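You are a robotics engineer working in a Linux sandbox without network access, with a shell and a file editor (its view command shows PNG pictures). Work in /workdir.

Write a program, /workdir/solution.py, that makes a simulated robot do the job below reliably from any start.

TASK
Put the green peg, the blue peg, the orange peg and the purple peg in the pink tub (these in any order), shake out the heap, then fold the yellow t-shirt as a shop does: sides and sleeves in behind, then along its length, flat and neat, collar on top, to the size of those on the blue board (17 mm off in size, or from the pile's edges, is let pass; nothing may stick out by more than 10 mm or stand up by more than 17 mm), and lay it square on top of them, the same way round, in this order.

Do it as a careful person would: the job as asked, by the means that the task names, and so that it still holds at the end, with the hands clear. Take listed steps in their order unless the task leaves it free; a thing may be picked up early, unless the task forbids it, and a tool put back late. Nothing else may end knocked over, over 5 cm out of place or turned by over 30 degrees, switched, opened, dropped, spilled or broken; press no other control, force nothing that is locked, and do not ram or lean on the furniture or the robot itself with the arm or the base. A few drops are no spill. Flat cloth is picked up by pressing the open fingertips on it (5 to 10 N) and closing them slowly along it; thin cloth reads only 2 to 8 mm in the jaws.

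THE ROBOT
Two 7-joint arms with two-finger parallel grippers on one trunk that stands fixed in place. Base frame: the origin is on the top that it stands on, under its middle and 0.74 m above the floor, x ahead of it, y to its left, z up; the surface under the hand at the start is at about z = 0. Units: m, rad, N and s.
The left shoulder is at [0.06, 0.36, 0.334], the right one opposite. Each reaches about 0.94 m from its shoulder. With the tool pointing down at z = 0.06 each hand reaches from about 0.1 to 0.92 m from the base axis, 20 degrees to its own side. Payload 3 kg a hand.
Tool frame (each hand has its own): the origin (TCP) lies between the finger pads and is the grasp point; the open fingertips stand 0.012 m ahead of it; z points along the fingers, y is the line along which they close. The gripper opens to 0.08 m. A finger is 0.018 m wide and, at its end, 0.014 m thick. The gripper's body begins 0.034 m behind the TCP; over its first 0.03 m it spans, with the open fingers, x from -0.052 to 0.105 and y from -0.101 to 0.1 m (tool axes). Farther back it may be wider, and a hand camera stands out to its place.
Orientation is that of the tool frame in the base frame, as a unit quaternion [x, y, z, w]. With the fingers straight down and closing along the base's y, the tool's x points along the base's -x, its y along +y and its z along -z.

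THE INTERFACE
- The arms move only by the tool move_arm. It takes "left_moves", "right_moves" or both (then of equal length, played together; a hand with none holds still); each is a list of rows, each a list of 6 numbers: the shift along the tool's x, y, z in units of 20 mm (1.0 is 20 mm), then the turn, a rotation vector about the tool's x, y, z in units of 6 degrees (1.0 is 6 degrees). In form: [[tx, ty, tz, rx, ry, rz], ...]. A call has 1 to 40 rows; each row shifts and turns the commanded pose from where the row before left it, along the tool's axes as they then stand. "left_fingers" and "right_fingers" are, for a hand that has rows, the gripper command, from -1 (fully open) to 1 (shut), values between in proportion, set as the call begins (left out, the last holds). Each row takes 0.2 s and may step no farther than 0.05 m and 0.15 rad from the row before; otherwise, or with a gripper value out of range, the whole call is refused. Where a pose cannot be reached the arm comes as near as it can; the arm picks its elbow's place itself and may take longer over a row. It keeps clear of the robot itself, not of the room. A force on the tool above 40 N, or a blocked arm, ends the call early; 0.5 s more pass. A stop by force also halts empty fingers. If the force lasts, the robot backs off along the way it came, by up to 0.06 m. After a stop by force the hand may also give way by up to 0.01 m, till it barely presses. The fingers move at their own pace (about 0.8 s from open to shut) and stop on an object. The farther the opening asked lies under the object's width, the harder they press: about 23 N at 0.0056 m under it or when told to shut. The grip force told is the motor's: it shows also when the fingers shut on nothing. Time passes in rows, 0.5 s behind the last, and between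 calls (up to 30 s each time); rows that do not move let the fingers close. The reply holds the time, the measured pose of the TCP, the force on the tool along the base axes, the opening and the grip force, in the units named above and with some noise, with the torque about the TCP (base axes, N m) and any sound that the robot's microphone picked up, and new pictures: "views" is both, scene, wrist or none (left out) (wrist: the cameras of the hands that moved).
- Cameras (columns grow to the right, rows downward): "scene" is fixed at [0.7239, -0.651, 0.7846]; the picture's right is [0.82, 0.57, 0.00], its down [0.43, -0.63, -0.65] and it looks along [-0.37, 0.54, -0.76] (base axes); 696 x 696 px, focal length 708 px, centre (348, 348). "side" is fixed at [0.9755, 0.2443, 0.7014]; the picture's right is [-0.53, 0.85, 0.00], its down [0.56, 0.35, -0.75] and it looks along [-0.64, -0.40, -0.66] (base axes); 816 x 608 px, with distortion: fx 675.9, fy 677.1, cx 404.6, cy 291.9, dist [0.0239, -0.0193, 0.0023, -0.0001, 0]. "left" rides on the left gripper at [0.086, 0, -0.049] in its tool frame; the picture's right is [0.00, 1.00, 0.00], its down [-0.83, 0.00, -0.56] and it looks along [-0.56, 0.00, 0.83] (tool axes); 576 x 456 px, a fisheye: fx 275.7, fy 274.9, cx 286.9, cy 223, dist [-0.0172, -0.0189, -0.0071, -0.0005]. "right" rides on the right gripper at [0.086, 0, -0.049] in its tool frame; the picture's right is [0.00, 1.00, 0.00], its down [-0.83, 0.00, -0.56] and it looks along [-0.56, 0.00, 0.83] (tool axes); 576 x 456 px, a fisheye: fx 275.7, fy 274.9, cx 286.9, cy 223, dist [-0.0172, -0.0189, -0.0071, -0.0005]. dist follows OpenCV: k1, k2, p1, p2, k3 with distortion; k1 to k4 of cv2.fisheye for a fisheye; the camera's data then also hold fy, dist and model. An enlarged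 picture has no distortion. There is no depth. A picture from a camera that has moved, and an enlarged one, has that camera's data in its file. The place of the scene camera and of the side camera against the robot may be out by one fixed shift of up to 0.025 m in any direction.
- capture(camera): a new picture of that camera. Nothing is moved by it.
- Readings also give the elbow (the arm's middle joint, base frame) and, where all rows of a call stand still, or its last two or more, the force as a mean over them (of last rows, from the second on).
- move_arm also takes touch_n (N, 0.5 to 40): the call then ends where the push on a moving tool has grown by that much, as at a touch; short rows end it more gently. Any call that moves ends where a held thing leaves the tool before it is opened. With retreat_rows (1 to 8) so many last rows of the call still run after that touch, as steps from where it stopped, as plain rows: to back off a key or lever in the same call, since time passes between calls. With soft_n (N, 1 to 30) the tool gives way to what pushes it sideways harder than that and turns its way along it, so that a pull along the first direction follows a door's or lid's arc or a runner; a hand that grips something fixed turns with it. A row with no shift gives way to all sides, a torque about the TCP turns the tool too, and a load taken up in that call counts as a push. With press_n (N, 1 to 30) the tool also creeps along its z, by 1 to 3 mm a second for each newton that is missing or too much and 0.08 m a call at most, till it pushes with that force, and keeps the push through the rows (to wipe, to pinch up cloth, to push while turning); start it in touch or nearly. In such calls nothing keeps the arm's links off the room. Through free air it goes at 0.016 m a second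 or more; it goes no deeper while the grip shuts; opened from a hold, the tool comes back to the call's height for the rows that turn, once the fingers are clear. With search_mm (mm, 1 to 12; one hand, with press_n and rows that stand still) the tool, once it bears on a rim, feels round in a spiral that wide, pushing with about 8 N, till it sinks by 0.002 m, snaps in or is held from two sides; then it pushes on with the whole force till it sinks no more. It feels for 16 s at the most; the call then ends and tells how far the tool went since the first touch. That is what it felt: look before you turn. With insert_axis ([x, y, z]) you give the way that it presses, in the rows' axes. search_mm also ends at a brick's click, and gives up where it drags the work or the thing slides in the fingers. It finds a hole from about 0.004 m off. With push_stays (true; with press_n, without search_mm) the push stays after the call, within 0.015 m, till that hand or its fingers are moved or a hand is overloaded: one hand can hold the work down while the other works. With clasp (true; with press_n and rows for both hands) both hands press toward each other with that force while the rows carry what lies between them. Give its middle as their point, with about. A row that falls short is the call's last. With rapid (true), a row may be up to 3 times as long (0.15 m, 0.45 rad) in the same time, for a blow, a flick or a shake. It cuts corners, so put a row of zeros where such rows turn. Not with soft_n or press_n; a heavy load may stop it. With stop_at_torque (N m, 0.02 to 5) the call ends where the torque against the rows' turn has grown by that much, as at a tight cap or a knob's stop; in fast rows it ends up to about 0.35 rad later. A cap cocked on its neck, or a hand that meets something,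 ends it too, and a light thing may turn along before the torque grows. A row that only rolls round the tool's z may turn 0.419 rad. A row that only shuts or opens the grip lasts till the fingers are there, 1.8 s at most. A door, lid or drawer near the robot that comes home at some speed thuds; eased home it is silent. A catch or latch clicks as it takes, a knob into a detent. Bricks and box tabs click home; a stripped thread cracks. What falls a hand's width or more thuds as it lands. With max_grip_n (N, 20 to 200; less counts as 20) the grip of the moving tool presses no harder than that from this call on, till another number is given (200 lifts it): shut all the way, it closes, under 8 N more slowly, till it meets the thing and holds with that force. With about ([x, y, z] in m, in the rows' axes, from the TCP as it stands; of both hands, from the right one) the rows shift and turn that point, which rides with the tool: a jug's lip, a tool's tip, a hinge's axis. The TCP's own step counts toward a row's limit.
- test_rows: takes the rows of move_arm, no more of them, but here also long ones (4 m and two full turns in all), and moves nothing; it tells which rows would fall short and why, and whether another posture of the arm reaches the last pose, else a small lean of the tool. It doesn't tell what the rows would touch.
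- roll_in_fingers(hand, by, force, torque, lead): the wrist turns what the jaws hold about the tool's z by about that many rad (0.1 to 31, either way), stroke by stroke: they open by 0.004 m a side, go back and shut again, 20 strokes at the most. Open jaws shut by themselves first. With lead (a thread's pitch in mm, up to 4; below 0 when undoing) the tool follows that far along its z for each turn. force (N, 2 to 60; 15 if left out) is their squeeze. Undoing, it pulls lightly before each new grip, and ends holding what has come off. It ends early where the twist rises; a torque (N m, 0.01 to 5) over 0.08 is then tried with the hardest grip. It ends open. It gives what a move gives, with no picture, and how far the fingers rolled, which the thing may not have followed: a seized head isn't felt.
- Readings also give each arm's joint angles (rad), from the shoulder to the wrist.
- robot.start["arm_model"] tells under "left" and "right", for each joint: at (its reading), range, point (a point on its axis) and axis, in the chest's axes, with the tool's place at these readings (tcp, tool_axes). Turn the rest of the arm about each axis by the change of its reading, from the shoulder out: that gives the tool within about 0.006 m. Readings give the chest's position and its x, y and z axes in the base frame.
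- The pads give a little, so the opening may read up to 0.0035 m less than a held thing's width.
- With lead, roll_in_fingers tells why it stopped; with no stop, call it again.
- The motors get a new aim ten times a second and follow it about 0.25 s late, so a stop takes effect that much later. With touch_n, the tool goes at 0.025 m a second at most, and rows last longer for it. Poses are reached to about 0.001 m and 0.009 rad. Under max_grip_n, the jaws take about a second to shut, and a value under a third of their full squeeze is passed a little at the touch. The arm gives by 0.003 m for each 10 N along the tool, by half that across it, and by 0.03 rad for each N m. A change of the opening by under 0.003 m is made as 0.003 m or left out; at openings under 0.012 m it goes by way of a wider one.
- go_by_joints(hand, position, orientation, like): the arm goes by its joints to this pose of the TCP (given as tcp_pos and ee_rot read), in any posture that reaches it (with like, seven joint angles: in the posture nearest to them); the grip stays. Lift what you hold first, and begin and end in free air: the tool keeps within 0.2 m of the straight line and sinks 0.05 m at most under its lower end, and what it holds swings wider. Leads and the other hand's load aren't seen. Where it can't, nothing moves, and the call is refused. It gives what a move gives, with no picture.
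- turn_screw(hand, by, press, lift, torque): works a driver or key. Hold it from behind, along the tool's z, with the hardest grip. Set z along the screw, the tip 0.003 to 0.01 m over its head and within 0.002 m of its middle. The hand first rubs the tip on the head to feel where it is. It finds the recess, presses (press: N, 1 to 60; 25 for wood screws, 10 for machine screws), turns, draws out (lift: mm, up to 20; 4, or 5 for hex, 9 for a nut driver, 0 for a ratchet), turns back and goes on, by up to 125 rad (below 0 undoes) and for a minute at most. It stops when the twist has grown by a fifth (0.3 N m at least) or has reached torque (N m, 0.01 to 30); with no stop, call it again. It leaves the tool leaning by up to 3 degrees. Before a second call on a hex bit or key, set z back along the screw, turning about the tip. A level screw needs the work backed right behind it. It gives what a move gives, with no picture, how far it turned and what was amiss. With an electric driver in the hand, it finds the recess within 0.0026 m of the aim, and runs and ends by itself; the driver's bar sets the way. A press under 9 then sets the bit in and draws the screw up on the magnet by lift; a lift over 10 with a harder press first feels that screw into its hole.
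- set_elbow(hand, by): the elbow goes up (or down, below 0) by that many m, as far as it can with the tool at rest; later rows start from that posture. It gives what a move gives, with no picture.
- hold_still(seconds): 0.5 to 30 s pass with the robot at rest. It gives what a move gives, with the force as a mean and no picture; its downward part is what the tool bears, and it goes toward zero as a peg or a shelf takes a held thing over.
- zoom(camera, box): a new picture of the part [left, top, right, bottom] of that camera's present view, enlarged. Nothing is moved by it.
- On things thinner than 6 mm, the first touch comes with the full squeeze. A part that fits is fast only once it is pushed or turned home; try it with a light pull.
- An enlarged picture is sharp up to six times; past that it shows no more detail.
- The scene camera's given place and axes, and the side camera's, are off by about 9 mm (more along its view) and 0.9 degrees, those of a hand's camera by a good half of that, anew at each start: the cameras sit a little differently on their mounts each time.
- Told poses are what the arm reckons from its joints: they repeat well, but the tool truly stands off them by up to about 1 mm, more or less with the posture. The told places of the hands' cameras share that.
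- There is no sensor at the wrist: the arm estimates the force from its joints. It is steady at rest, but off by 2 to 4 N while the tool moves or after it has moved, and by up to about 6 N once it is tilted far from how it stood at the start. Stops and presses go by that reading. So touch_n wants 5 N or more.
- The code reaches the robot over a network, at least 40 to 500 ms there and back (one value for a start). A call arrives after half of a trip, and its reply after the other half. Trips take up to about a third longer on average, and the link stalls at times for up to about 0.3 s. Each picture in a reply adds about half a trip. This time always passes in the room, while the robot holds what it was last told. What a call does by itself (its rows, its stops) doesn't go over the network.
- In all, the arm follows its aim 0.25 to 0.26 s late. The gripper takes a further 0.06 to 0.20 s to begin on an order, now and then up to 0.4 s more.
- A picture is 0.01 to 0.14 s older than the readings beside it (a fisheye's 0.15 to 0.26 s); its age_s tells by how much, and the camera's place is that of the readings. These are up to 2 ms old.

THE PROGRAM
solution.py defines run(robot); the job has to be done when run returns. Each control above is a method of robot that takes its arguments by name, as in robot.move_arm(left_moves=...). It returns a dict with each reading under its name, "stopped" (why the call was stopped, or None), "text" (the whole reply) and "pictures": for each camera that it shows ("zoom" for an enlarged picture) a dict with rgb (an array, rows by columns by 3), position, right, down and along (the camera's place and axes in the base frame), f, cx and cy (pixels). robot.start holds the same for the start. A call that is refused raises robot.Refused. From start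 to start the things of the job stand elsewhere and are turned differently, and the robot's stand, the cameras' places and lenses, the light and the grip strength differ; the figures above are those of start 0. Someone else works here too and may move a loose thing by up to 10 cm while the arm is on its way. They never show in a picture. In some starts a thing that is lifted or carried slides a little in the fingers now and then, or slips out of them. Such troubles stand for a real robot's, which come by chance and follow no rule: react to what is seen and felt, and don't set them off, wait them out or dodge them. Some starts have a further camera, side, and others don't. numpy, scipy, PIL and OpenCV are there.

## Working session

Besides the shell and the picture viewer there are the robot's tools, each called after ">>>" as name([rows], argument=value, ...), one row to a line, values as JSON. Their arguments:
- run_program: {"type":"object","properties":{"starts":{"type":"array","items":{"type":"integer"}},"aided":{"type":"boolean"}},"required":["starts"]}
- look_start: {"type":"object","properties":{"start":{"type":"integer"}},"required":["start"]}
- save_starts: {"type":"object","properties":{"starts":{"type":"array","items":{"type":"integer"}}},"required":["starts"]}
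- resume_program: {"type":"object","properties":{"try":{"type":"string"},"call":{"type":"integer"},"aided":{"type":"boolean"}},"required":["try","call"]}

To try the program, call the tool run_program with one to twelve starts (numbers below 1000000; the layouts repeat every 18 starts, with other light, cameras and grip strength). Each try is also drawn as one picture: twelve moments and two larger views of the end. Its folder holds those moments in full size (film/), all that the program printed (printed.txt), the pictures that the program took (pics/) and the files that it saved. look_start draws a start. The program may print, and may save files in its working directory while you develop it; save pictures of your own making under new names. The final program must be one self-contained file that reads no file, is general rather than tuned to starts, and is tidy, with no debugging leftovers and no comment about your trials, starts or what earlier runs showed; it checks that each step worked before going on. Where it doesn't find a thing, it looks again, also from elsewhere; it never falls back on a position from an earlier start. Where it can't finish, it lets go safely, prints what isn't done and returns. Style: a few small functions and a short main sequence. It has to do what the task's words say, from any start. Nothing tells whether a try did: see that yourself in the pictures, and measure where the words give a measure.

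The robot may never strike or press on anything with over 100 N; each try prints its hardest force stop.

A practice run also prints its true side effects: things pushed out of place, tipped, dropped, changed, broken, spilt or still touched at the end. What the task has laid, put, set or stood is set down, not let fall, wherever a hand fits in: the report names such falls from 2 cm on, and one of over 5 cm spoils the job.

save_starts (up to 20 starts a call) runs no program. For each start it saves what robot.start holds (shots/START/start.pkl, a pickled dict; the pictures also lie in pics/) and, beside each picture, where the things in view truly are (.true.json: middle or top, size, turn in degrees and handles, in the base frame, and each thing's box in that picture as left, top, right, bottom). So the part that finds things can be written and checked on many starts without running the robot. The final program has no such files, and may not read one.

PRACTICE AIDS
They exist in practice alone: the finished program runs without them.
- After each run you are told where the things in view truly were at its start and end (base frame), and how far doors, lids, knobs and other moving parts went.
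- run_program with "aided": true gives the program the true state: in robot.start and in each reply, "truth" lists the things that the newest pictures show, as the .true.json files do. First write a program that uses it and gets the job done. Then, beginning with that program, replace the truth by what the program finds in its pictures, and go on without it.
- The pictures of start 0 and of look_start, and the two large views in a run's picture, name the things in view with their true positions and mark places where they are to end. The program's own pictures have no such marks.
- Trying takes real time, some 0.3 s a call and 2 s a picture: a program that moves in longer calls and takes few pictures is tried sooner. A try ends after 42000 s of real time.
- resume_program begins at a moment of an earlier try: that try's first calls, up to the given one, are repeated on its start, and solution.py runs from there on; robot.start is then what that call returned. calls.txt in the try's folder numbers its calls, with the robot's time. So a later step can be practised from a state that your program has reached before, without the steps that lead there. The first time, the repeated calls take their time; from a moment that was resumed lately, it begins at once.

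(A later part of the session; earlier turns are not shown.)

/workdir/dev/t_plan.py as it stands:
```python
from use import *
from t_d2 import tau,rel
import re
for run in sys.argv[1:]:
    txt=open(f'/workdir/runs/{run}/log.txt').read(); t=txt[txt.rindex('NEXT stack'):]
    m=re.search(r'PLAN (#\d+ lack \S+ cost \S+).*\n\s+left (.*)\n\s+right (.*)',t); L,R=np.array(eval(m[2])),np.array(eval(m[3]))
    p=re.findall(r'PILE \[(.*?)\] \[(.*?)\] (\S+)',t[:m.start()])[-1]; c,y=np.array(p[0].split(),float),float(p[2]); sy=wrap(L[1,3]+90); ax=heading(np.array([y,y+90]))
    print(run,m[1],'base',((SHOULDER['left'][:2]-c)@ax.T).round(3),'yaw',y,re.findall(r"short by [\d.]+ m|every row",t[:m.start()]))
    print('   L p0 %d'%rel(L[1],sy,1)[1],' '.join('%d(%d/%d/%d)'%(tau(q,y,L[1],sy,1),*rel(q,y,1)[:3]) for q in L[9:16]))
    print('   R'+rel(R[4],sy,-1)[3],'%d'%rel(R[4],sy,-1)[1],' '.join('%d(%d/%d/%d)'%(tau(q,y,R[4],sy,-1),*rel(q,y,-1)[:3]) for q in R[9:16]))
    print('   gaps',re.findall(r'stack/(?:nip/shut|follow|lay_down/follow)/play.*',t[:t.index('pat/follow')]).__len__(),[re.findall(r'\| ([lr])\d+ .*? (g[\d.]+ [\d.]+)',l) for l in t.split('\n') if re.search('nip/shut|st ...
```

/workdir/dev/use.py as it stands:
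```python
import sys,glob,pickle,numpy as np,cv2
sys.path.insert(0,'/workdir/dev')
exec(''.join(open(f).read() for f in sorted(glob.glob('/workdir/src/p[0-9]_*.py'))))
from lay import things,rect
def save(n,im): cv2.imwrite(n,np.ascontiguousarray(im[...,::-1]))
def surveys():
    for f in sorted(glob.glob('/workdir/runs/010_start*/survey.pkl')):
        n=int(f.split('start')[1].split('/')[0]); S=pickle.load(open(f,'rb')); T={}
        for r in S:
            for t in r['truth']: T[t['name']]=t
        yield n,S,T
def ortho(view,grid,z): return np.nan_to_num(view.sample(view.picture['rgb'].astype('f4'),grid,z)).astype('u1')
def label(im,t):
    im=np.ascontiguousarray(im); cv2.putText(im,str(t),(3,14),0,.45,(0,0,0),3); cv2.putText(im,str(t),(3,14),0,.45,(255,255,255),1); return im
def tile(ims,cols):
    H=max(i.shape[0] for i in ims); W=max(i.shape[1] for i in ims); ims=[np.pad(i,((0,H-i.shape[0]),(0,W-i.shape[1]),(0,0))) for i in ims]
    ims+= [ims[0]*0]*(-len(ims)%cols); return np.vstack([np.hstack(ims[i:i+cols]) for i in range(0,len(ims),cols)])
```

```bash
cd /workdir/dev; export OMP_NUM_THREADS=1; cat sl.sh; for r in 028_start289 028_start300 028_start303 031_start311 031_start319 031_start322 031_start317 028_start299 028_start302 031_start314 031_start323; do python3 t_plan.py $r | grep gaps | sed "s/^/$r/" | tr -d "[]'," | cut -c1-300; done; ls ../runs/031_start314 ../runs/031_start314/pics | head -150 | tr '\n' ' '
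```

```text
#!/bin/bash
# sl.sh run [from-pattern] : compact log
f=/workdir/runs/$1/log.txt; l=$(grep -n "${2:-.}" $f | head -1 | cut -d: -f1)
tail -n +$l $f | grep -v "it has an f\|every row\| zoom " | sed 's/ el\[[^]]*\]//g; s/move_arm //; s/, 0\./,./g; s/\[0\./[./g; s/, -0\./,-./g; s/ real=[0-9]*//; s/\/play//; s/, /,/g' | awk '!(/SHIRT/ && $0==prev){print} /SHIRT/{prev=$0}'
028_start289   gaps 6 (l g0.0063 15.6) (l g0.0059 14.9) (r g0.0549 0.0) (r g0.0059 18.3) (l g0.0059 14.4) (r g0.0056 18.2) (l g0.0056 13.7) (r g0.0053 17.7) (l g0.0196 0.0) (r g0.0203 0.1)
028_start300   gaps 6 (l g0.0055 28.0) (l g0.0054 27.1) (r g0.0548 0.0) (r g0.0049 27.1) (l g0.0053 26.8) (r g0.0048 27.5) (l g0.0052 26.0) (r g0.0048 26.5) (l g0.0202 0.1) (r g0.0198 0.1)
028_start303   gaps 6 (l g0.0063 27.8) (l g0.0061 27.1) (r g0.0547 0.1) (r g0.0054 24.4) (l g0.0059 26.4) (r g0.0052 24.0) (l g0.0056 25.7) (r g0.005 23.9) (l g0.0196 0.0) (r g0.0202 0.1)
031_start311   gaps 8 (l g0.0063 15.8) (l g0.0063 15.6) (r g0.0549 0.0) (r g0.0088 2.8) (r g0.0088 3.2) (r g0.0088 3.5) (l g0.0059 15.0) (r g0.0059 21.4) (l g0.0059 15.4) (r g0.0059 20.9) (l g0.0199 0.1) (r g0.0199 0.0)
031_start319   gaps 6 (l g0.006 23.2) (l g0.0057 21.9) (r g0.0549 0.0) (r g0.0057 30.7) (l g0.0055 21.6) (r g0.0055 30.3) (l g0.0047 19.5) (r g0.0052 30.2) (l g0.0198 0.1) (r g0.0203 0.1)
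031_start322   gaps 6 (l g0.0066 12.5) (l g0.0063 12.6) (r g0.0553 0.0) (r g0.0066 14.2) (l g0.0059 12.0) (r g0.0063 13.6) (l g0.0049 23.0) (r g0.0063 12.7) (l g0.0199 0.1) (r g0.0203 0.0)
031_start317   gaps 7 (l g0.0058 23.8) (l g0.0054 23.6) (r g0.0547 0.0) (r g0.0065 35.3) (l g0.0054 23.3) (r g0.0061 25.9) (l g0.005 21.8) (r g0.0061 26.1)  (l g0.005 21.8) (r g0.0061 25.3) (l g0.0202 0.0) (r g0.0202 0.1)
028_start299   gaps 8 (l g0.0063 15.0) (l g0.006 15.2) (r g0.0549 0.0) (r g0.0075 5.7) (r g0.0075 5.9) (r g0.0075 5.9) (l g0.006 14.4) (r g0.0063 2.5) (l g0.0057 13.7) (r g0.0039 22.7) (l g0.0198 0.0) (r g0.0198 0.0)
028_start302   gaps 6 (l g0.0059 24.9) (l g0.0057 24.7) (r g0.0548 0.1) (r g0.0055 24.1) (l g0.0057 24.1) (r g0.0055 23.8) (l g0.0055 22.6) (r g0.0053 23.7) (l g0.0205 0.1) (r g0.0202 0.1)
031_start314   gaps 6 (l g0.0061 23.8) (l g0.006 23.4) (r g0.0547 0.1) (r g0.0049 22.4) (l g0.0058 23.1) (r g0.0048 21.2) (l g0.0056 23.1) (r g0.0047 21.1) (l g0.0196 0.1) (r g0.0197 0.0)
031_start323   gaps 6 (l g0.0041 26.3) (l g0.0039 25.8) (r g0.0545 0.1) (r g0.0041 26.2) (l g0.0037 24.5) (r g0.0039 25.1) (l g0.0035 23.8) (r g0.0039 25.8) (l g0.0205 0.1) (r g0.0198 0.0)
../runs/031_start314: calls.txt film film.png log.txt look042.pkl look045.pkl look053.pkl look066.pkl look076.pkl look084.pkl look093.pkl look096.pkl look114.pkl pics printed.txt solution.py  ../runs/031_start314/pics: 000_left.json 000_left.png 000_right.json 000_right.png 000_scene.json 000_scene.png 000_side.json 000_side.png 001_left.json 001_left.png 001_right.json 001_right.png 002_left.json 002_left.png 002_right.json 002_right.png 004_left.json 004_left.png 004_right.json 004_right.png 005_left.json 005_left.png 005_right.json 005_right.png 007_left.json 007_left.png 007_right.json 007_right.png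 008_left.json 008_left.png 008_right.json 008_right.png 013_right.json 013_right.png 019_left.json 019_left.png 019_right.json 019_right.png 024_right.json 024_right.png 029_left.json 029_left.png 029_right.json 029_right.png 034_right.json 034_right.png 040_left.json 040_left.png 040_right.json 040_right.png 045_right.json 045_right.png 051_left.json 051_left.png 051_right.json 051_right.png 052_left.json 052_left.png 052_right.json 052_right.png 054_left.json 054_left.png 054_right.json 054_right.png 055_left.json 055_left.png 055_right.json 055_right.png 057_zoom.json 057_zoom.png 058_left.json 058_left.png 058_right.json 058_right.png 060_zoom.json 060_zoom.png 070_left.json 070_left.png 070_right.json 070_right.png 071_zoom.json 071_zoom.png 086_left.json 086_left.png 086_right.json 086_right.png 087_zoom.json 087_zoom.png 098_left.json 098_left.png 098_right.json 098_right.png 100_zoom.json 100_zoom.png 108_left.json 108_left.png 108_right.json 108_right.png 110_zoom.json 110_zoom.png 118_left.json 118_left.png 118_right.json 118_right.png 119_zoom.json 119_zoom.png 122_left.json 122_left.png 122_right.json 122_right.png 123_zoom.json 123_zoom.png 129_left.json 129_left.png 129_scene.json 129_scene.png 130_left.json 130_left.png 130_right.json 130_right.png 130_scene.json 130_scene.png 132_right.json 132_right.png 132_scene.json 132_scene.png 133_left.json 133_left.png 133_right.json 133_right.png 133_scene.json 
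```

```bash
cd /workdir/runs/031_start314; awk '/NEXT fold_first/{f=1} f' log.txt | cut -c1-330 | grep -v "^       left\|^       right" | head -90
```

```text
   NEXT fold_first_side yaw 40.4 len 0.448 middle [ 0.374 -0.093] front True Site(hem=array([0.554, 0.054]), yaw=40, middle=array([ 0.38547022, -0.08741327]))
77 move_arm ready/go/travel/play t=218.1 real=723  | l32 [0.4813, 0.0985, 0.0981] [-139, 0, 0] F[0.3, -0.3, 0.4] g0.05 0.0 el[0.5, 0.3, 0.0, 2.4, -0.0, 0.4, -1.8] | r32 [0.1745, -0.1485, 0.0998] [-139, -24, -5] F[-2.1, -0.4, 0.0] g0.0497 0.0 el[0.9, -0.2, 0.1, 3.0, 0.3, 0.7, -3.1]
78 test_rows plan_logged/approach/ready/shortfall t=None real=723 
       ['every row is in reach']
   PLAN #1 lack 0.000 cost 2 cpu 0.0
79 move_arm pinch/nip/follow/play t=220.0 real=730  | l6 [0.4786, 0.097, 0.0155] [-140, 0, 0] F[-2.3, 0.9, 5.6] g0.05 0.1 el[0.5, 0.5, 0.0, 2.4, -0.0, 0.3, -1.9] | r6 [0.1744, -0.1493, 0.017] [-140, -19, 0] F[-4.1, -1.2, 4.2] g0.0497 0.0 el[0.9, 0.2, 0.1, 2.9, 0.3, 0.3, -3.1]
80 move_arm pinch/nip/shut/play t=223.3 real=761  | l3 [0.4787, 0.0969, 0.0153] [-140, 0, 0] F[0.0, 0.0, 8.4] g0.0037 21.8 el[0.5, 0.5, 0.0, 2.4, -0.0, 0.3, -1.9] | r3 [0.1754, -0.1494, 0.0166] [-140, -19, 0] F[-1.7, -0.7, 14.8] g0.0035 21.7 el[0.9, 0.2, 0.1, 2.9, 0.3, 0.3, -3.1]
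81 move_arm fold_first_side/lay_down/follow/play t=227.4 real=803  | l14 [0.4696, 0.108, 0.0236] [-140, 0, 24] F[1.4, 0.5, -0.4] g0.0037 21.6 el[0.1, 0.6, 0.3, 2.6, -0.0, -0.4, -2.0] | r14 [0.1642, -0.14, 0.0251] [-141, -19, 20] F[-2.1, 2.0, -0.6] g0.0035 21.7 el[1.1, 0.2, 0.0, 2.9, -0.3, 0.6, -2.4]
82 move_arm fold_first_side/lay_down/follow/play t=230.6 real=823  | l12 [0.4398, 0.1435, 0.1203] [-140, 0, 0] F[1.3, 0.2, -0.4] g0.0157 0.0 el[0.1, 0.1, 0.4, 2.6, -0.1, 0.4, -1.9] | r12 [0.1352, -0.1057, 0.12] [-141, -18, -4] F[-3.0, 0.6, -0.5] g0.0166 0.1 el[1.2, -0.2, 0.0, 3.0, 0.4, 0.7, -2.9]
83 move_arm look/go/travel/play t=237.5 real=830  | l31 [0.298, 0.6596, 0.3192] [0, 0, 0] F[1.3, 0.5, 0.3] g0.0157 0.0 el[-0.8, -0.5, -0.1, 2.6, -0.1, 1.0, -0.8] | r31 [0.4445, -0.0328, 0.4216] [41, 22, 0] F[-3.4, 0.7, 0.8] g0.0166 0.2 el[0.3, 0.1, 0.4, 1.7, -0.0, 1.8, 0.0]
84 zoom fold_shirt/see_shirt/look_saved/look t=None real=831 
       ['1.17 times; it has an f, cx and cy of its own']
   NEXT fold_second_side yaw 41.8 len 0.449 middle [ 0.387 -0.106] front True Site(hem=array([0.554, 0.054]), yaw=40, middle=array([ 0.38547022, -0.08741327]))
85 move_arm ready/go/travel/play t=244.1 real=837  | l23 [0.5651, -0.0039, 0.0975] [-140, 0, 0] F[0.7, -0.7, -0.4] g0.0497 0.0 el[0.2, 0.6, 0.5, 1.9, -0.4, 0.7, -1.6] | r23 [0.2707, -0.261, 0.1004] [30, 31, -30] F[-1.4, 0.0, -0.1] g0.0505 0.0 el[0.2, -0.0, 0.5, 2.9, -0.5, 1.0, 0.4]
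86 test_rows plan_logged/approach/ready/shortfall t=None real=837 
       ['every row is in reach']
   PLAN #1 lack 0.000 cost 3 cpu 0.0
87 move_arm pinch/nip/follow/play t=246.8 real=846  | l10 [0.57, -0.0023, 0.0157] [-139, 0, 0] F[0.3, -0.7, 4.7] g0.0496 0.0 el[0.2, 0.8, 0.4, 1.9, -0.5, 0.6, -1.5] | r10 [0.2722, -0.2604, 0.0171] [41, 18, 0] F[-3.3, 0.4, 4.7] g0.0505 0.1 el[0.1, 0.2, 0.3, 2.9, -0.5, 0.3, 0.2]
88 move_arm pinch/nip/shut/play t=250.5 real=890  | l3 [0.5699, -0.0023, 0.0158] [-140, 0, 0] F[1.5, -0.8, 5.8] g0.0038 21.5 el[0.2, 0.8, 0.4, 1.9, -0.5, 0.6, -1.5] | r3 [0.2725, -0.2599, 0.0171] [41, 18, 0] F[-3.4, 0.5, 6.4] g0.0038 21.1 el[0.1, 0.2, 0.3, 2.9, -0.5, 0.3, 0.2]
89 move_arm fold_second_side/lay_down/follow/play t=253.9 real=927  | l14 [0.5693, -0.0019, 0.0234] [-139, 0, -25] F[-1.1, -1.7, -0.1] g0.0037 21.0 el[0.4, 1.0, 0.4, 1.4, -0.4, 1.3, -1.6] | r14 [0.2706, -0.2604, 0.025] [40, 17, 23] F[-2.6, 1.0, -0.3] g0.0037 21.0 el[-0.2, 0.2, 0.5, 2.9, 0.4, 0.5, -0.7]
90 move_arm fold_second_side/lay_down/follow/play t=256.8 real=944  | l12 [0.5978, -0.0364, 0.1202] [-140, 0, 0] F[0.7, -1.8, -1.3] g0.0157 0.1 el[0.2, 0.7, 0.5, 1.7, -0.4, 0.8, -1.6] | r12 [0.3019, -0.2957, 0.1196] [40, 21, 0] F[-2.8, 0.5, -1.1] g0.0157 0.1 el[-0.2, -0.3, 0.6, 3.0, 0.0, 0.8, -0.4]
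91 move_arm look/go/travel/play t=261.9 real=950  | l22 [0.299, 0.6594, 0.3181] [0, 0, 0] F[0.0, -0.1, 0.5] g0.0157 0.1 el[-0.8, -0.5, -0.1, 2.6, -0.1, 1.0, -0.8] | r22 [0.4586, -0.051, 0.4237] [38, 22, 0] F[-3.2, -0.1, -1.2] g0.0157 0.1 el[-0.0, 0.1, 0.7, 1.7, -0.0, 1.8, 0.0]
92 zoom fold_shirt/see_shirt/look_saved/look t=None real=951 
       ['1.19 times; it has an f, cx and cy of its own']
93 go_by_joints see_shirt/look_saved/look/untwist t=264.5 real=953  right [0.3797, -0.5803, 0.3198] [-0.489, -0.48, -0.108, 2.587, -0.061, 1.033, -0.812]
   NEXT stack yaw 40.5 len 0.448 middle [ 0.365 -0.079] front True Site(hem=array([0.554, 0.054]), yaw=40, middle=array([ 0.38547022, -0.08741327]))
94 move_arm look/go/travel/play t=270.2 real=960  | l23 [0.3012, 0.6598, 0.3206] [0, 0, 0] F[1.2, 0.0, 0.8] g0.0157 0.0 el[-0.5, -0.5, -0.4, 2.6, -0.2, 1.1, -0.7] | r23 [0.2285, 0.22, 0.3438] [48, 22, 0] F[-3.7, -0.4, -1.6] g0.0157 0.0 el[0.6, 0.5, 0.8, 1.4, -0.2, 1.6, 0.6]
95 zoom stack/see_pile/look_saved/look t=None real=961 
       ['1.66 times; it has an f, cx and cy of its own']
96 go_by_joints see_pile/look_saved/look/untwist t=274.2 real=964  right [0.3808, -0.5795, 0.3202] [-0.469, -0.48, -0.124, 2.585, -0.068, 1.035, -0.806]
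   PILE [0.1681 0.1528] [0.228 0.188] 25.7 TRUE None
97 move_arm ready/go/travel/play t=283.1 real=973  | l24 [0.3355, -0.0488, 0.0983] [-49, 39, 1] F[-0.2, -1.6, 1.3] g0.0547 0.0 el[0.5, 0.6, 0.5, 1.9, -0.2, 1.4, 0.3] | r24 [0.4922, -0.231, 0.1604] [131, -43, 0] F[-3.0, 1.1, -0.3] g0.0547 0.1 el[0.3, 0.3, -0.2, 2.2, 0.7, 1.3, -2.6]
98 test_rows plan_logged/approach/ready/shortfall t=None real=974 
       ['every row is in reach']
   PLAN #1 lack 0.000 cost 36 cpu 0.0
99 move_arm stack/nip/follow/play t=285.0 real=985  | l6 [0.337, -0.0501, 0.019] [-49, 42, 0] F[-1.6, 0.0, 14.4] g0.0547 0.2 el[0.6, 0.9, 0.4, 1.7, -0.2, 1.4, 0.3]
100 move_arm stack/nip/shut/play t=288.0 real=1029  | l3 [0.3379, -0.0508, 0.0191] [-49, 42, 0] F[0.5, -1.1, 14.0] g0.0061 23.8 el[0.6, 0.9, 0.4, 1.7, -0.2, 1.4, 0.3]
101 move_arm fold_shirt/stack/follow/play t=290.7 real=1066  | l10 [0.3353, -0.0479, 0.0212] [-49, -13, 0] F[0.2, 1.6, 7.2] g0.006 23.4 el[0.9, 0.5, -0.1, 2.4, -0.8, -0.1, 0.8] | r10 [0.4085, -0.1328, 0.0991] [131, -28, 0] F[-2.4, -0.5, 0.1] g0.0547 0.1 el[0.5, 0.2, -0.0, 2.5, 0.8, 0.7, -2.5]
102 move_arm stack/nip/follow/play t=292.6 real=1092  | r6 [0.4095, -0.1336, 0.0177] [131, -23, 0] F[-4.8, 0.3, 3.7] g0.0547 0.0 el[0.5, 0.4, 0.0, 2.5, 0.9, 0.5, -2.6]
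103 move_arm stack/nip/shut/play t=295.9 real=1134  | r3 [0.4098, -0.1336, 0.0177] [131, -24, 0] F[-3.0, 1.0, 2.7] g0.0049 22.4 el[0.5, 0.4, 0.0, 2.5, 0.9, 0.5, -2.6]
104 move_arm fold_shirt/stack/follow/play t=300.4 real=1198  | l19 [0.0655, 0.1748, 0.3019] [-73, 14, -26] F[1.0, -2.6, 0.3] g0.0058 23.1 el[0.7, -1.2, 0.3, 3.0, 0.6, 1.8, -0.5] | r19 [0.1115, 0.0453, 0.3023] [112, -60, 4] F[-3.1, 2.1, -0.7] g0.0048 21.2 el[0.8, -0.7, 0.5, 2.9, 1.8, 0.9, -2.0]
105 move_arm stack/lay_down/follow/play t=304.4 real=1259  | l12 [0.2283, 0.2353, 0.0835] [-66, 20, -27] F[-1.2, -1.2, 1.2] g0.0056 23.1 el[0.3, -0.1, 0.2, 2.9, 0.3, 0.8, -0.8] | r12 [0.2699, 0.1132, 0.0808] [110, -50, 21] F[-3.6, 1.0, -1.0] g0.0047 21.1 el[0.5, 0.5, 0.4, 2.3, 1.2, 0.8, -2.3]
106 move_arm stack/lay_down/follow/play t=307.9 real=1296  | l10 [0.2646, 0.2511, 0.1714] [-65, 18, -25] F[-0.9, -0.7, -0.2] g0.0196 0.1 el[0.3, -0.4, 0.2, 2.9, 0.2, 1.2, -0.8] | r10 [0.3102, 0.1287, 0.1698] [111, -48, 23] F[-4.2, 0.8, -1.5] g0.0197 0.0 el[0.5, 0.3, 0.4, 2.2, 1.0, 1.0, -2.0]
107 move_arm ready/go/travel/play t=313.1 real=1300  | l15 [0.2989, 0.6597, 0.3211] [0, 0, 0] F[0.1, -1.6, -0.8] g0.0798 0.0 el[-0.5, -0.5, -0.4, 2.6, -0.2, 1.1, -0.7] | r15 [0.1917, 0.0903, 0.149] [115, 0, 0] F[-2.0, 0.8, -0.8] g0.08 0.1 el[1.0, 0.1, 0.3, 2.5, -0.1, 0.5, -0.7]
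108 test_rows plan_logged/approach/ready/shortfall t=None real=1300 
       ['right hand would fall short: row 6, 12 (row 6: the arm would meet the other arm; short by 0.006 m and 0.017 rad; no clear posture reaches the last pose from here; it does with the tool turned by [-0.122, 0.227, 0.0] rad about the base axes)']
109 move_arm ready/go/travel/play t=317.8 real=1304  | l20 [0.1936, 0.0913, 0.1506] [-64, 6, 0] F[0.0, -0.4, -0.8] g0.0798 0.1 el[0.6, -0.4, 0.6, 3.0, 0.3, 0.7, -0.2] | r20 [0.383, -0.5779, 0.322] [15, 0, 0] F[-1.5, 1.2, -0.7] g0.08 0.0 el[-0.1, -0.5, -0.5, 2.6, -0.3, 1.1, -0.6]
110 test_rows plan_logged/approach/ready/shortfall t=None real=1304 
       ['every row is in reach']
   PLAN #2 lack 0.000 cost 127 cpu 0.1
111 move_arm pat/follow/play t=326.4 real=1371  | l40 [0.2186, 0.1516, 0.1142] [-64, 15, 0] F[-0.2, -3.2, -0.5] g0.0798 0.1 el[0.3, -0.3, 0.8, 3.0, 0.3, 0.7, -0.4]
112 move_arm pat/follow/play t=331.6 real=1410  | l23 [0.18, 0.232, 0.1507] [-44, 36, 0] F[-0.6, -1.4, 2.2] g0.0798 0.0 el[0.2, -0.5, 0.7, 3.0, 0.3, 1.2, -0.2]
113 move_arm look/go/travel/play t=337.2 real=1416  | l23 [0.299, 0.66, 0.3194] [0, 0, 0] F[0.5, -0.5, -1.2] g0.0798 0.0 el[-0.6, -0.5, -0.3, 2.6, -0.2, 1.1, -0.8] | r23 [0.2307, 0.2209, 0.3456] [48, 22, 0] F[-2.9, 0.0, 0.4] g0.08 0.0 el[0.9, 0.4, 0.4, 1.4, -0.0, 1.6, 0.5]
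114 zoom faults/look_saved/look t=None real=1417 
       ['1.66 times; it has an f, cx and cy of its own']
115 move_arm go/travel/play t=342.7 real=1421  | l23 [0.2998, 0.6603, 0.3195] [0, 0, 0] F[0.1, 0.3, -1.3] g0.0798 0.1 el[-0.6, -0.5, -0.3, 2.6, -0.2, 1.0, -0.8] | r23 [0.3786, -0.5798, 0.3187] [15, 0, 0] F[-2.1, 1.3, -0.2] g0.08 0.1 el[-0.1, -0.5, -0.5, 2.6, -0.3, 1.1, -0.6]
```

```bash
cd /workdir/runs; for r in 028_start289 028_start300 028_start303 031_start311 031_start319 031_start322 031_start317 028_start299 028_start302 031_start314 031_start323; do echo -n "$r: "; grep "nip/shut" $r/log.txt | grep -o "g0\.[0-9]* [0-9.]*" | tr '\n' ' '; echo; done; grep -n "force\|stopp" 031_start323/log.txt | cut -c1-400 | head; cat 031_start323/printed.txt; ls 031_start314/pics | tail -50 | grep png | tr '\n' ' '; cat ../dev/sheet.py
```

```text
028_start289: g0.0049 21.9 g0.0049 22.4 g0.0042 7.3 g0.0028 22.1 g0.0024 22.0 g0.0038 21.9 g0.0042 5.2 g0.0038 21.9 g0.0042 5.6 g0.0038 21.9 g0.0042 5.6 g0.0038 22.1 g0.0042 7.8 g0.0063 15.6 g0.0059 18.3 
028_start300: g0.0043 28.9 g0.0043 28.5 g0.0039 26.4 g0.0027 27.5 g0.0022 24.5 g0.0034 22.9 g0.0036 22.5 g0.0036 23.8 g0.0039 28.3 g0.0055 28.0 g0.0049 27.1 
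028_start303: g0.0049 24.8 g0.0049 25.9 g0.0034 27.3 g0.0027 29.9 g0.0022 30.2 g0.0038 27.6 g0.0038 29.0 g0.0038 28.4 g0.0038 28.1 g0.0063 27.8 g0.0054 24.4 
031_start311: g0.0053 15.9 g0.0053 22.5 g0.0032 21.7 g0.0028 22.0 g0.0028 22.2 g0.0038 21.7 g0.0038 21.9 g0.0042 7.8 g0.0038 21.5 g0.0042 8.0 g0.0038 22.2 g0.0042 7.9 g0.0038 21.4 g0.0063 15.8 g0.0088 2.8 g0.0088 3.2 g0.0088 3.5 
031_start319: g0.0049 29.5 g0.0047 26.2 g0.0034 30.3 g0.0026 32.1 g0.0023 31.6 g0.0036 25.6 g0.0039 31.7 g0.0036 24.3 g0.0039 30.6 g0.006 23.2 g0.0057 30.7 
031_start322: g0.0053 23.0 g0.0049 22.6 g0.0035 23.1 g0.0032 22.7 g0.0024 23.4 g0.0042 6.9 g0.0042 7.4 g0.0042 7.5 g0.0042 7.2 g0.0042 7.6 g0.0042 8.1 g0.0046 6.2 g0.0046 8.0 g0.0046 6.1 g0.0046 7.9 g0.0046 6.1 g0.0046 8.4 g0.0066 12.5 g0.0066 14.2 
031_start317: g0.005 26.7 g0.005 25.8 g0.004 26.6 g0.0029 25.7 g0.0025 25.7 g0.0036 25.6 g0.0036 25.6 g0.0036 23.6 g0.0036 25.7 g0.0058 23.8 g0.0065 35.3 
028_start299: g0.0051 22.9 g0.0051 23.0 g0.0048 4.5 g0.0051 22.7 g0.0048 4.7 g0.0051 23.0 g0.0048 4.2 g0.0027 23.5 g0.0024 22.8 g0.0039 23.0 g0.0045 7.4 g0.0036 22.8 g0.0039 22.6 g0.0063 15.0 g0.0075 5.7 g0.0075 5.9 g0.0075 5.9 
028_start302: g0.0044 24.4 g0.0046 24.2 g0.0042 24.5 g0.0029 24.4 g0.0024 24.1 g0.0035 23.7 g0.0037 24.2 g0.0035 23.6 g0.0037 24.3 g0.0059 24.9 g0.0055 24.1 
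031_start314: g0.0044 21.2 g0.0042 22.7 g0.004 22.3 g0.0031 21.3 g0.0028 21.0 g0.0037 21.8 g0.0035 21.7 g0.0038 21.5 g0.0038 21.1 g0.0061 23.8 g0.0049 22.4 
031_start323: g0.0048 26.5 g0.0051 26.5 g0.0037 25.6 g0.0037 26.2 g0.0053 26.5 g0.0028 25.7 g0.0023 25.2 g0.0023 26.1 g0.0035 25.6 g0.0025 26.4 g0.0025 25.8 g0.0025 25.9 g0.0037 26.2 g0.003 25.4 g0.0041 26.3 g0.0041 26.2 
8:8 move_arm put_peg/take_peg/follow/play t=34.2 real=39 stopped in row 1 (right hand): the force on the tool changed by as much as was asked; the commanded pose now lies on the row's line, as far along as the tool got | r1 [0.6293, 0.0028, 0.0314] [139, 8, 1] F[-0.5, 2.6, 1.6] g0.04 0.0 el[0.6, 0.8, -0.1, 1.7, -0.2, 0.6, -1.7]
9:       ["stopped in row 1 (right hand): the force on the tool changed by as much as was asked; the commanded pose now lies on the row's line, as far along as the tool got"]
30:29 move_arm put_pegs_away/put_peg/play t=103.7 real=122 stopped in row 2 (right hand): the force on the tool changed by as much as was asked; the commanded pose now lies on the row's line, as far along as the tool got | r2 [0.5822, -0.3182, 0.0336] [101, 0, 0] F[-0.1, 2.0, 0.7] g0.0166 42.2 el[-0.1, 0.5, 0.1, 2.3, -0.2, 0.4, -1.6]
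31:       ["stopped in row 2 (right hand): the force on the tool changed by as much as was asked; the commanded pose now lies on the row's line, as far along as the tool got"]
35:33 move_arm put_peg/take_peg/follow/play t=115.6 real=134 stopped in row 1 (right hand): the force on the tool changed by as much as was asked; the commanded pose now lies on the row's line, as far along as the tool got | r1 [0.6057, -0.0312, 0.03] [-41, 0, 0] F[0.8, 1.6, 0.4] g0.0396 0.1 el[0.6, 0.7, -0.0, 1.8, 0.1, 0.6, 1.2]
36:       ["stopped in row 1 (right hand): the force on the tool changed by as much as was asked; the commanded pose now lies on the row's line, as far along as the tool got"]
96:79 move_arm fold_shirt/spread/follow/play t=267.7 real=583 stopped in row 4 (right hand): the force on the tool changed by as much as was asked; the commanded pose now lies on the row's line, as far along as the tool got | l4 [0.3281, 0.1866, 0.4053] [-45, 0, 0] F[2.2, -2.5, 1.7] g0.0051 26.7 el[0.2, -0.8, 0.3, 2.6, 0.2, 1.4, -0.4] | r4 [0.6686, -0.154, 0.4347] [135, 0, -1] F[-3.1, 3.4, -2.1] g
97:       ["stopped in row 4 (right hand): the force on the tool changed by as much as was asked; the commanded pose now lies on the row's line, as far along as the tool got"]
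116:92 move_arm fold_shirt/spread/follow/play t=309.1 real=927 stopped in row 4 (left hand): the force on the tool changed by as much as was asked; the commanded pose now lies on the row's line, as far along as the tool got | l4 [0.3287, 0.1866, 0.4053] [-45, 0, 0] F[2.4, -0.8, 1.2] g0.0037 26.1 el[0.3, -0.8, 0.2, 2.6, 0.2, 1.4, -0.4] | r4 [0.6673, -0.1521, 0.4351] [135, 1, -1] F[-0.7, 4.5, -0.6] 
117:       ["stopped in row 4 (left hand): the force on the tool changed by as much as was asked; the commanded pose now lies on the row's line, as far along as the tool got"]
Looking again: something is in the way of the green peg.
Looking again: something is in the way of the purple peg.
Not done: the shirt is 20 mm off the size of the others.
calls 156 real 2365
118_left.png 118_right.png 119_zoom.png 122_left.png 122_right.png 123_zoom.png 129_left.png 129_scene.png 130_left.png 130_right.png 130_scene.png 132_right.png 132_scene.png 133_left.png 133_right.png 133_scene.png 134_left.png 134_right.png 134_scene.png 135_left.png 135_right.png 135_scene.png 143_left.png 143_right.png 144_zoom.png import sys,cv2,numpy as np,glob,os
# usage: sheet.py out cols height files...
out,cols,H=sys.argv[1],int(sys.argv[2]),int(sys.argv[3]); ims=[]
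for f in sys.argv[4:]:
    im=cv2.imread(f)
    if im is None: print('missing',f); continue
    im=cv2.resize(im,(int(im.shape[1]*H/im.shape[0]),H),interpolation=cv2.INTER_AREA)
    p=f.split('/'); lab=(p[-3].split('_')[0]+' ' if len(p)>2 and p[-2] in('pics','film') else (p[-2]+' ' if len(p)>1 else ''))+p[-1][:-4]
    cv2.putText(im,lab,(3,14),0,.45,(0,0,0),3); cv2.putText(im,lab,(3,14),0,.45,(255,255,255),1); ims.append(im)
rows=[np.hstack(ims[i:i+cols]) for i in range(0,len(ims),cols)]
W=max(r.shape[1] for r in rows)
cv2.imwrite(out,np.vstack([np.pad(r,((0,0),(0,W-r.shape[1]),(0,0))) for r in rows]),[1,90])
```

```bash
cd /workdir/dev; bash sl.sh 031_start323 "NEXT" | grep "nip\|NEXT" | cut -c1-260; echo; bash sl.sh 031_start322 "NEXT" | grep "nip\|NEXT" | cut -c1-260
```

```text
   NEXT pull_out yaw 45.0 len 0.230 middle [ 0.505 -0.547] front False Site(hem=array([.59 ,.108]),yaw=45,middle=array([ 0.43443651,-.04756349]))
67 pinch/nip/follow t=228.3  | r6 [.3968,-.5518,.0155] [14,0,0] F[-0.7,.4,5.6] g0.0495 0.0
68 pinch/nip/shut t=232.2  | r3 [.3979,-.5517,.0156] [14,0,0] F[-0.3,-.6,4.5] g0.0048 26.5
   NEXT spread yaw 45.0 len 0.210 middle [ 0.451 -0.474] front False Site(hem=array([.59 ,.108]),yaw=45,middle=array([ 0.43443651,-.04756349]))
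75 pinch/nip/follow t=255.6  | l6 [.347,-.3014,.014] [-44,0,0] F[2.3,.7,5.1] g0.0499 0.2 | r6 [.5951,-.5507,.0152] [136,0,0] F[-1.2,3.5,6.9] g0.0497 0.1
76 pinch/nip/shut t=259.5  | l3 [.3467,-.3012,.014] [-44,0,0] F[1.4,1.0,5.2] g0.0051 26.5 | r3 [.5952,-.5508,.0154] [136,0,0] F[-0.8,1.3,6.1] g0.0037 25.6
   NEXT spread yaw 45.0 len 0.344 middle [ 0.464 -0.013] front True Site(hem=array([.59 ,.108]),yaw=45,middle=array([ 0.43443651,-.04756349]))
88 pinch/nip/follow t=296.5  | l6 [.2232,.0113,.0135] [-38,6,0] F[.9,.4,1.4] g0.0506 0.2 | r6 [.4978,-.2483,.017] [142,16,0] F[.8,-.1,5.2] g0.0495 0.0
89 pinch/nip/shut t=300.4  | l3 [.2232,.0113,.0136] [-38,6,0] F[1.2,.5,1.8] g0.0037 26.2 | r3 [.4979,-.2478,.017] [142,16,0] F[1.4,1.7,3.9] g0.0053 26.5
   NEXT lay_flat yaw 44.5 len 0.331 middle [ 0.467 -0.021] front True Site(hem=array([.59 ,.108]),yaw=45,middle=array([ 0.43443651,-.04756349]))
101 pinch/nip/follow t=341.1  | l6 [.4655,.1804,.0145] [-44,0,0] F[-0.6,-.2,4.0] g0.0453 0.1 | r6 [.6694,-.0163,.0173] [136,16,0] F[-0.7,1.9,5.8] g0.0453 0.3
102 pinch/nip/shut t=344.8  | l3 [.4659,.1805,.0144] [-44,0,0] F[1.2,-.1,7.3] g0.0028 25.7 | r3 [.6693,-.0164,.0174] [136,16,0] F[.5,1.0,6.8] g0.0023 25.2
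   NEXT fold_first_side yaw 45.2 len 0.452 middle [ 0.421 -0.051] front True Site(hem=array([.59 ,.108]),yaw=45,middle=array([ 0.43443651,-.04756349]))
111 pinch/nip/follow t=378.2  | l6 [.5106,.147,.0148] [-135,0,0] F[1.6,-.3,6.8] g0.0497 0.0 | r6 [.2253,-.1267,.0159] [45,5,0] F[1.8,1.4,3.8] g0.0504 0.3
112 pinch/nip/shut t=382.1  | l3 [.5112,.1473,.0147] [-135,0,0] F[1.8,-.3,5.4] g0.0023 26.1 | r3 [.2256,-.1263,.0158] [45,5,0] F[.6,2.0,4.2] g0.0035 25.6
113 pinch/nip/follow t=384.1  | l5 [.5117,.1467,.0145] [-135,0,0] F[2.8,-.9,9.6] g0.0582 0.0
114 pinch/nip/shut t=387.9  | l3 [.5109,.1474,.0147] [-135,0,0] F[3.1,.2,8.9] g0.0025 26.4
115 pinch/nip/follow t=389.9  | l5 [.5124,.1457,.0141] [-135,0,0] F[1.2,-2.9,20.1] g0.066 0.1
116 pinch/nip/shut t=394.4  | l3 [.5116,.1474,.0144] [-135,0,0] F[.1,2.8,24.7] g0.0025 25.8
   NEXT fold_second_side yaw 44.9 len 0.450 middle [ 0.432 -0.064] front True Site(hem=array([.59 ,.108]),yaw=45,middle=array([ 0.43443651,-.04756349]))
124 pinch/nip/follow t=419.8  | l6 [.6134,.044,.0151] [-137,0,0] F[.0,.9,6.0] g0.0495 0.0 | r6 [.3328,-.2223,.0158] [43,-1,0] F[.0,2.9,3.3] g0.0504 0.4
125 pinch/nip/shut t=424.0 stopped in row 3 (right hand): the force on the tool passed its limit at 48 N (the readings are from after the stop); the commanded pose is now the measured one | l3 [.6144,.0435,.0157] [-137,0,0] F[2.0,.4,3.6] g0.0025 25.9 | r3 [.33
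126 pinch/nip/follow t=426.0  | l5 [.6134,.0435,.0148] [-137,0,1] F[.6,1.5,10.0] g0.0575 0.1
127 pinch/nip/shut t=430.1  | l3 [.6139,.0428,.0151] [-137,0,0] F[1.2,-.5,9.7] g0.003 25.4
   NEXT stack yaw 41.1 len 0.458 middle [ 0.408 -0.04 ] front True Site(hem=array([.59 ,.108]),yaw=45,middle=array([ 0.43443651,-.04756349]))
138 stack/nip/follow t=467.4  | l6 [.3736,-.0085,.0175] [-47,43,0] F[.2,-.4,5.9] g0.0552 0.1
139 stack/nip/shut t=470.9  | l3 [.3735,-.0086,.0175] [-47,43,0] F[2.1,-1.2,4.5] g0.0041 26.3
141 stack/nip/follow t=477.3  | r6 [.4576,-.096,.0174] [134,-23,0] F[-1.2,1.6,8.5] g0.0545 0.1
142 stack/nip/shut t=481.4  | r3 [.458,-.0961,.0175] [134,-23,0] F[.5,1.4,8.3] g0.0041 26.2

   NEXT pull_out yaw 55.0 len 0.192 middle [ 0.486 -0.549] front False Site(hem=array([.554,.126]),yaw=55,middle=array([ 0.42781318,-.05421345]))
47 pinch/nip/follow t=125.3  | r6 [.383,-.5167,.0149] [-7,0,-1] F[.0,.5,3.2] g0.0497 0.1
48 pinch/nip/shut t=128.0  | r3 [.3834,-.5165,.015] [-7,0,-1] F[-0.4,-1.1,3.9] g0.0053 23.0
   NEXT spread yaw 55.0 len 0.254 middle [ 0.445 -0.467] front False Site(hem=array([.554,.126]),yaw=55,middle=array([ 0.42781318,-.05421345]))
55 pinch/nip/follow t=145.8  | l6 [.3758,-.2644,.0137] [-58,0,0] F[-0.5,-.6,1.0] g0.05 0.0 | r6 [.5636,-.5881,.0149] [122,0,0] F[-0.2,.1,4.4] g0.05 0.1
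56 pinch/nip/shut t=148.7  | l3 [.3756,-.2643,.0138] [-57,0,-1] F[-0.2,-.1,.8] g0.0049 22.6 | r3 [.5634,-.5886,.0149] [123,0,0] F[.2,-.6,4.0] g0.0035 23.1
   NEXT lay_flat yaw 58.4 len 0.342 middle [ 0.453 -0.007] front True Site(hem=array([.554,.126]),yaw=55,middle=array([ 0.42781318,-.05421345]))
68 pinch/nip/follow t=182.1  | l6 [.4016,.1894,.0154] [-30,8,0] F[-1.1,1.0,5.6] g0.0448 0.2 | r6 [.6471,.044,.0166] [150,14,0] F[-0.9,.1,3.8] g0.0448 0.1
69 pinch/nip/shut t=184.0  | l3 [.4016,.1889,.0155] [-30,7,0] F[-0.7,-1.6,4.7] g0.0032 22.7 | r3 [.6471,.0441,.0168] [150,14,0] F[.5,.4,4.2] g0.0024 23.4
   NEXT fold_first_side yaw 55.5 len 0.449 middle [ 0.42 -0.06] front True Site(hem=array([.554,.126]),yaw=55,middle=array([ 0.42781318,-.05421345]))
78 pinch/nip/follow t=212.0  | l6 [.4721,.1525,.0149] [-125,0,0] F[-1.9,1.0,6.1] g0.0497 0.2 | r6 [.2408,-.1658,.0163] [55,11,0] F[-0.5,.6,6.0] g0.05 0.0
79 pinch/nip/shut t=218.0  | l3 [.4727,.1521,.0151] [-125,1,0] F[.2,.0,4.0] g0.0042 6.9 | r3 [.2411,-.1662,.0163] [56,11,0] F[1.0,.1,6.5] g0.0042 7.4
80 pinch/nip/shut t=219.3  | l3 [.4727,.1521,.0151] [-125,1,0] F[-0.1,.0,4.0] g0.0042 7.5 | r3 [.2411,-.1662,.0163] [56,11,0] F[1.3,-.1,6.7] g0.0042 7.2
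81 pinch/nip/shut t=220.6  | l3 [.4727,.1521,.0151] [-125,1,0] F[-0.1,-.2,3.8] g0.0042 7.6 | r3 [.2411,-.1662,.0163] [56,11,0] F[1.1,.0,6.5] g0.0042 8.1
   NEXT fold_second_side yaw 60.4 len 0.455 middle [ 0.423 -0.055] front True Site(hem=array([.554,.126]),yaw=55,middle=array([ 0.42781318,-.05421345]))
88 pinch/nip/follow t=238.9  | l6 [.5619,.1021,.0151] [-120,0,0] F[-1.4,1.1,6.4] g0.05 0.0 | r6 [.3604,-.2419,.0154] [60,4,0] F[-2.0,.6,7.4] g0.05 0.0
89 pinch/nip/shut t=244.9  | l3 [.5614,.1027,.0151] [-120,0,0] F[-0.6,-.2,5.1] g0.0046 6.2 | r3 [.3603,-.2416,.0155] [60,4,0] F[-1.7,1.3,5.3] g0.0046 8.0
90 pinch/nip/shut t=246.2  | l3 [.5614,.1027,.0151] [-120,0,0] F[-0.7,-.4,5.0] g0.0046 6.1 | r3 [.3603,-.2416,.0155] [60,4,0] F[-1.7,1.6,5.1] g0.0046 7.9
91 pinch/nip/shut t=247.4  | l3 [.5614,.1027,.0151] [-120,0,0] F[-0.8,-.4,5.0] g0.0046 6.1 | r3 [.3603,-.2416,.0155] [60,4,0] F[-1.9,1.5,5.2] g0.0046 8.4
   NEXT stack yaw 58.6 len 0.454 middle [ 0.39  -0.036] front True Site(hem=array([.554,.126]),yaw=55,middle=array([ 0.42781318,-.05421345]))
100 stack/nip/follow t=276.6  | l7 [.3555,-.0182,.019] [-31,42,0] F[-2.3,1.9,9.3] g0.0553 0.1
101 stack/nip/shut t=279.0  | l3 [.3566,-.0188,.0189] [-31,42,0] F[-0.3,-.3,9.5] g0.0066 12.5
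103 stack/nip/follow t=284.1  | r6 [.4491,-.0724,.0191] [-31,43,0] F[-1.4,.0,12.3] g0.0553 0.0
104 stack/nip/shut t=286.7  | r3 [.4504,-.0727,.0189] [-31,43,0] F[.7,.3,11.9] g0.0066 14.2
```

```bash
cd /workdir/dev; R=../runs/031_start314/pics; python3 sheet.py v/a.jpg 3 420 $R/119_zoom.png $R/129_left.png $R/130_left.png $R/132_right.png $R/133_left.png $R/133_scene.png $R/133_right.png $R/134_left.png $R/144_zoom.png
```

```text
(no output)
```

View /workdir/dev/v/a.jpg

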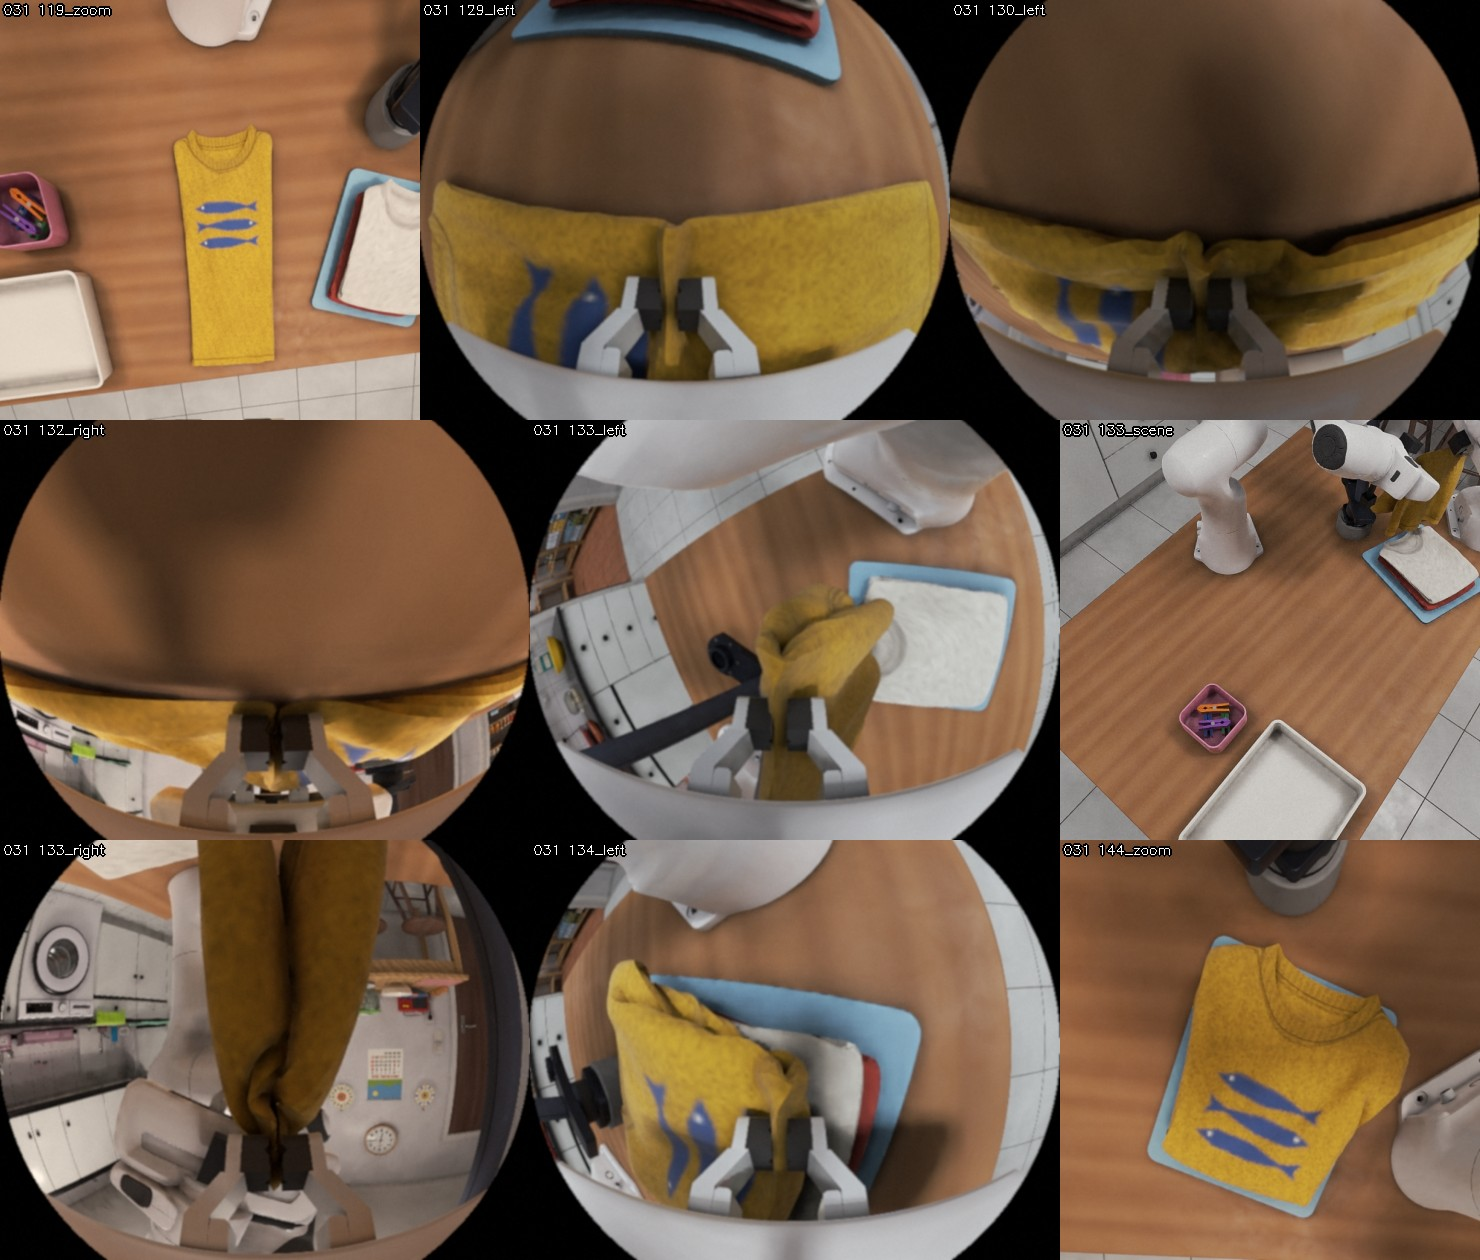

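```bash
cd /workdir/dev; R=../runs/031_start323/pics; ls $R | grep png | tail -42 | tr '\n' ' '
```

```text
087_right.png 089_zoom.png 097_left.png 097_right.png 098_zoom.png 113_left.png 113_right.png 114_zoom.png 128_left.png 128_right.png 130_zoom.png 140_left.png 140_right.png 141_zoom.png 154_left.png 154_right.png 155_zoom.png 167_left.png 167_right.png 168_zoom.png 170_left.png 170_right.png 171_zoom.png 177_left.png 177_scene.png 178_left.png 178_right.png 178_scene.png 180_right.png 180_scene.png 181_left.png 181_right.png 181_scene.png 182_left.png 182_right.png 182_scene.png 183_left.png 183_right.png 183_scene.png 193_left.png 193_right.png 194_zoom.png 
```

```bash
cd /workdir/dev; R=../runs/031_start323/pics; python3 sheet.py v/a.jpg 4 380 $R/114_zoom.png $R/130_zoom.png $R/141_zoom.png $R/155_zoom.png $R/168_zoom.png $R/177_left.png $R/178_left.png $R/180_right.png $R/181_left.png $R/181_scene.png $R/182_left.png $R/194_zoom.png
```

```text
(no output)
```

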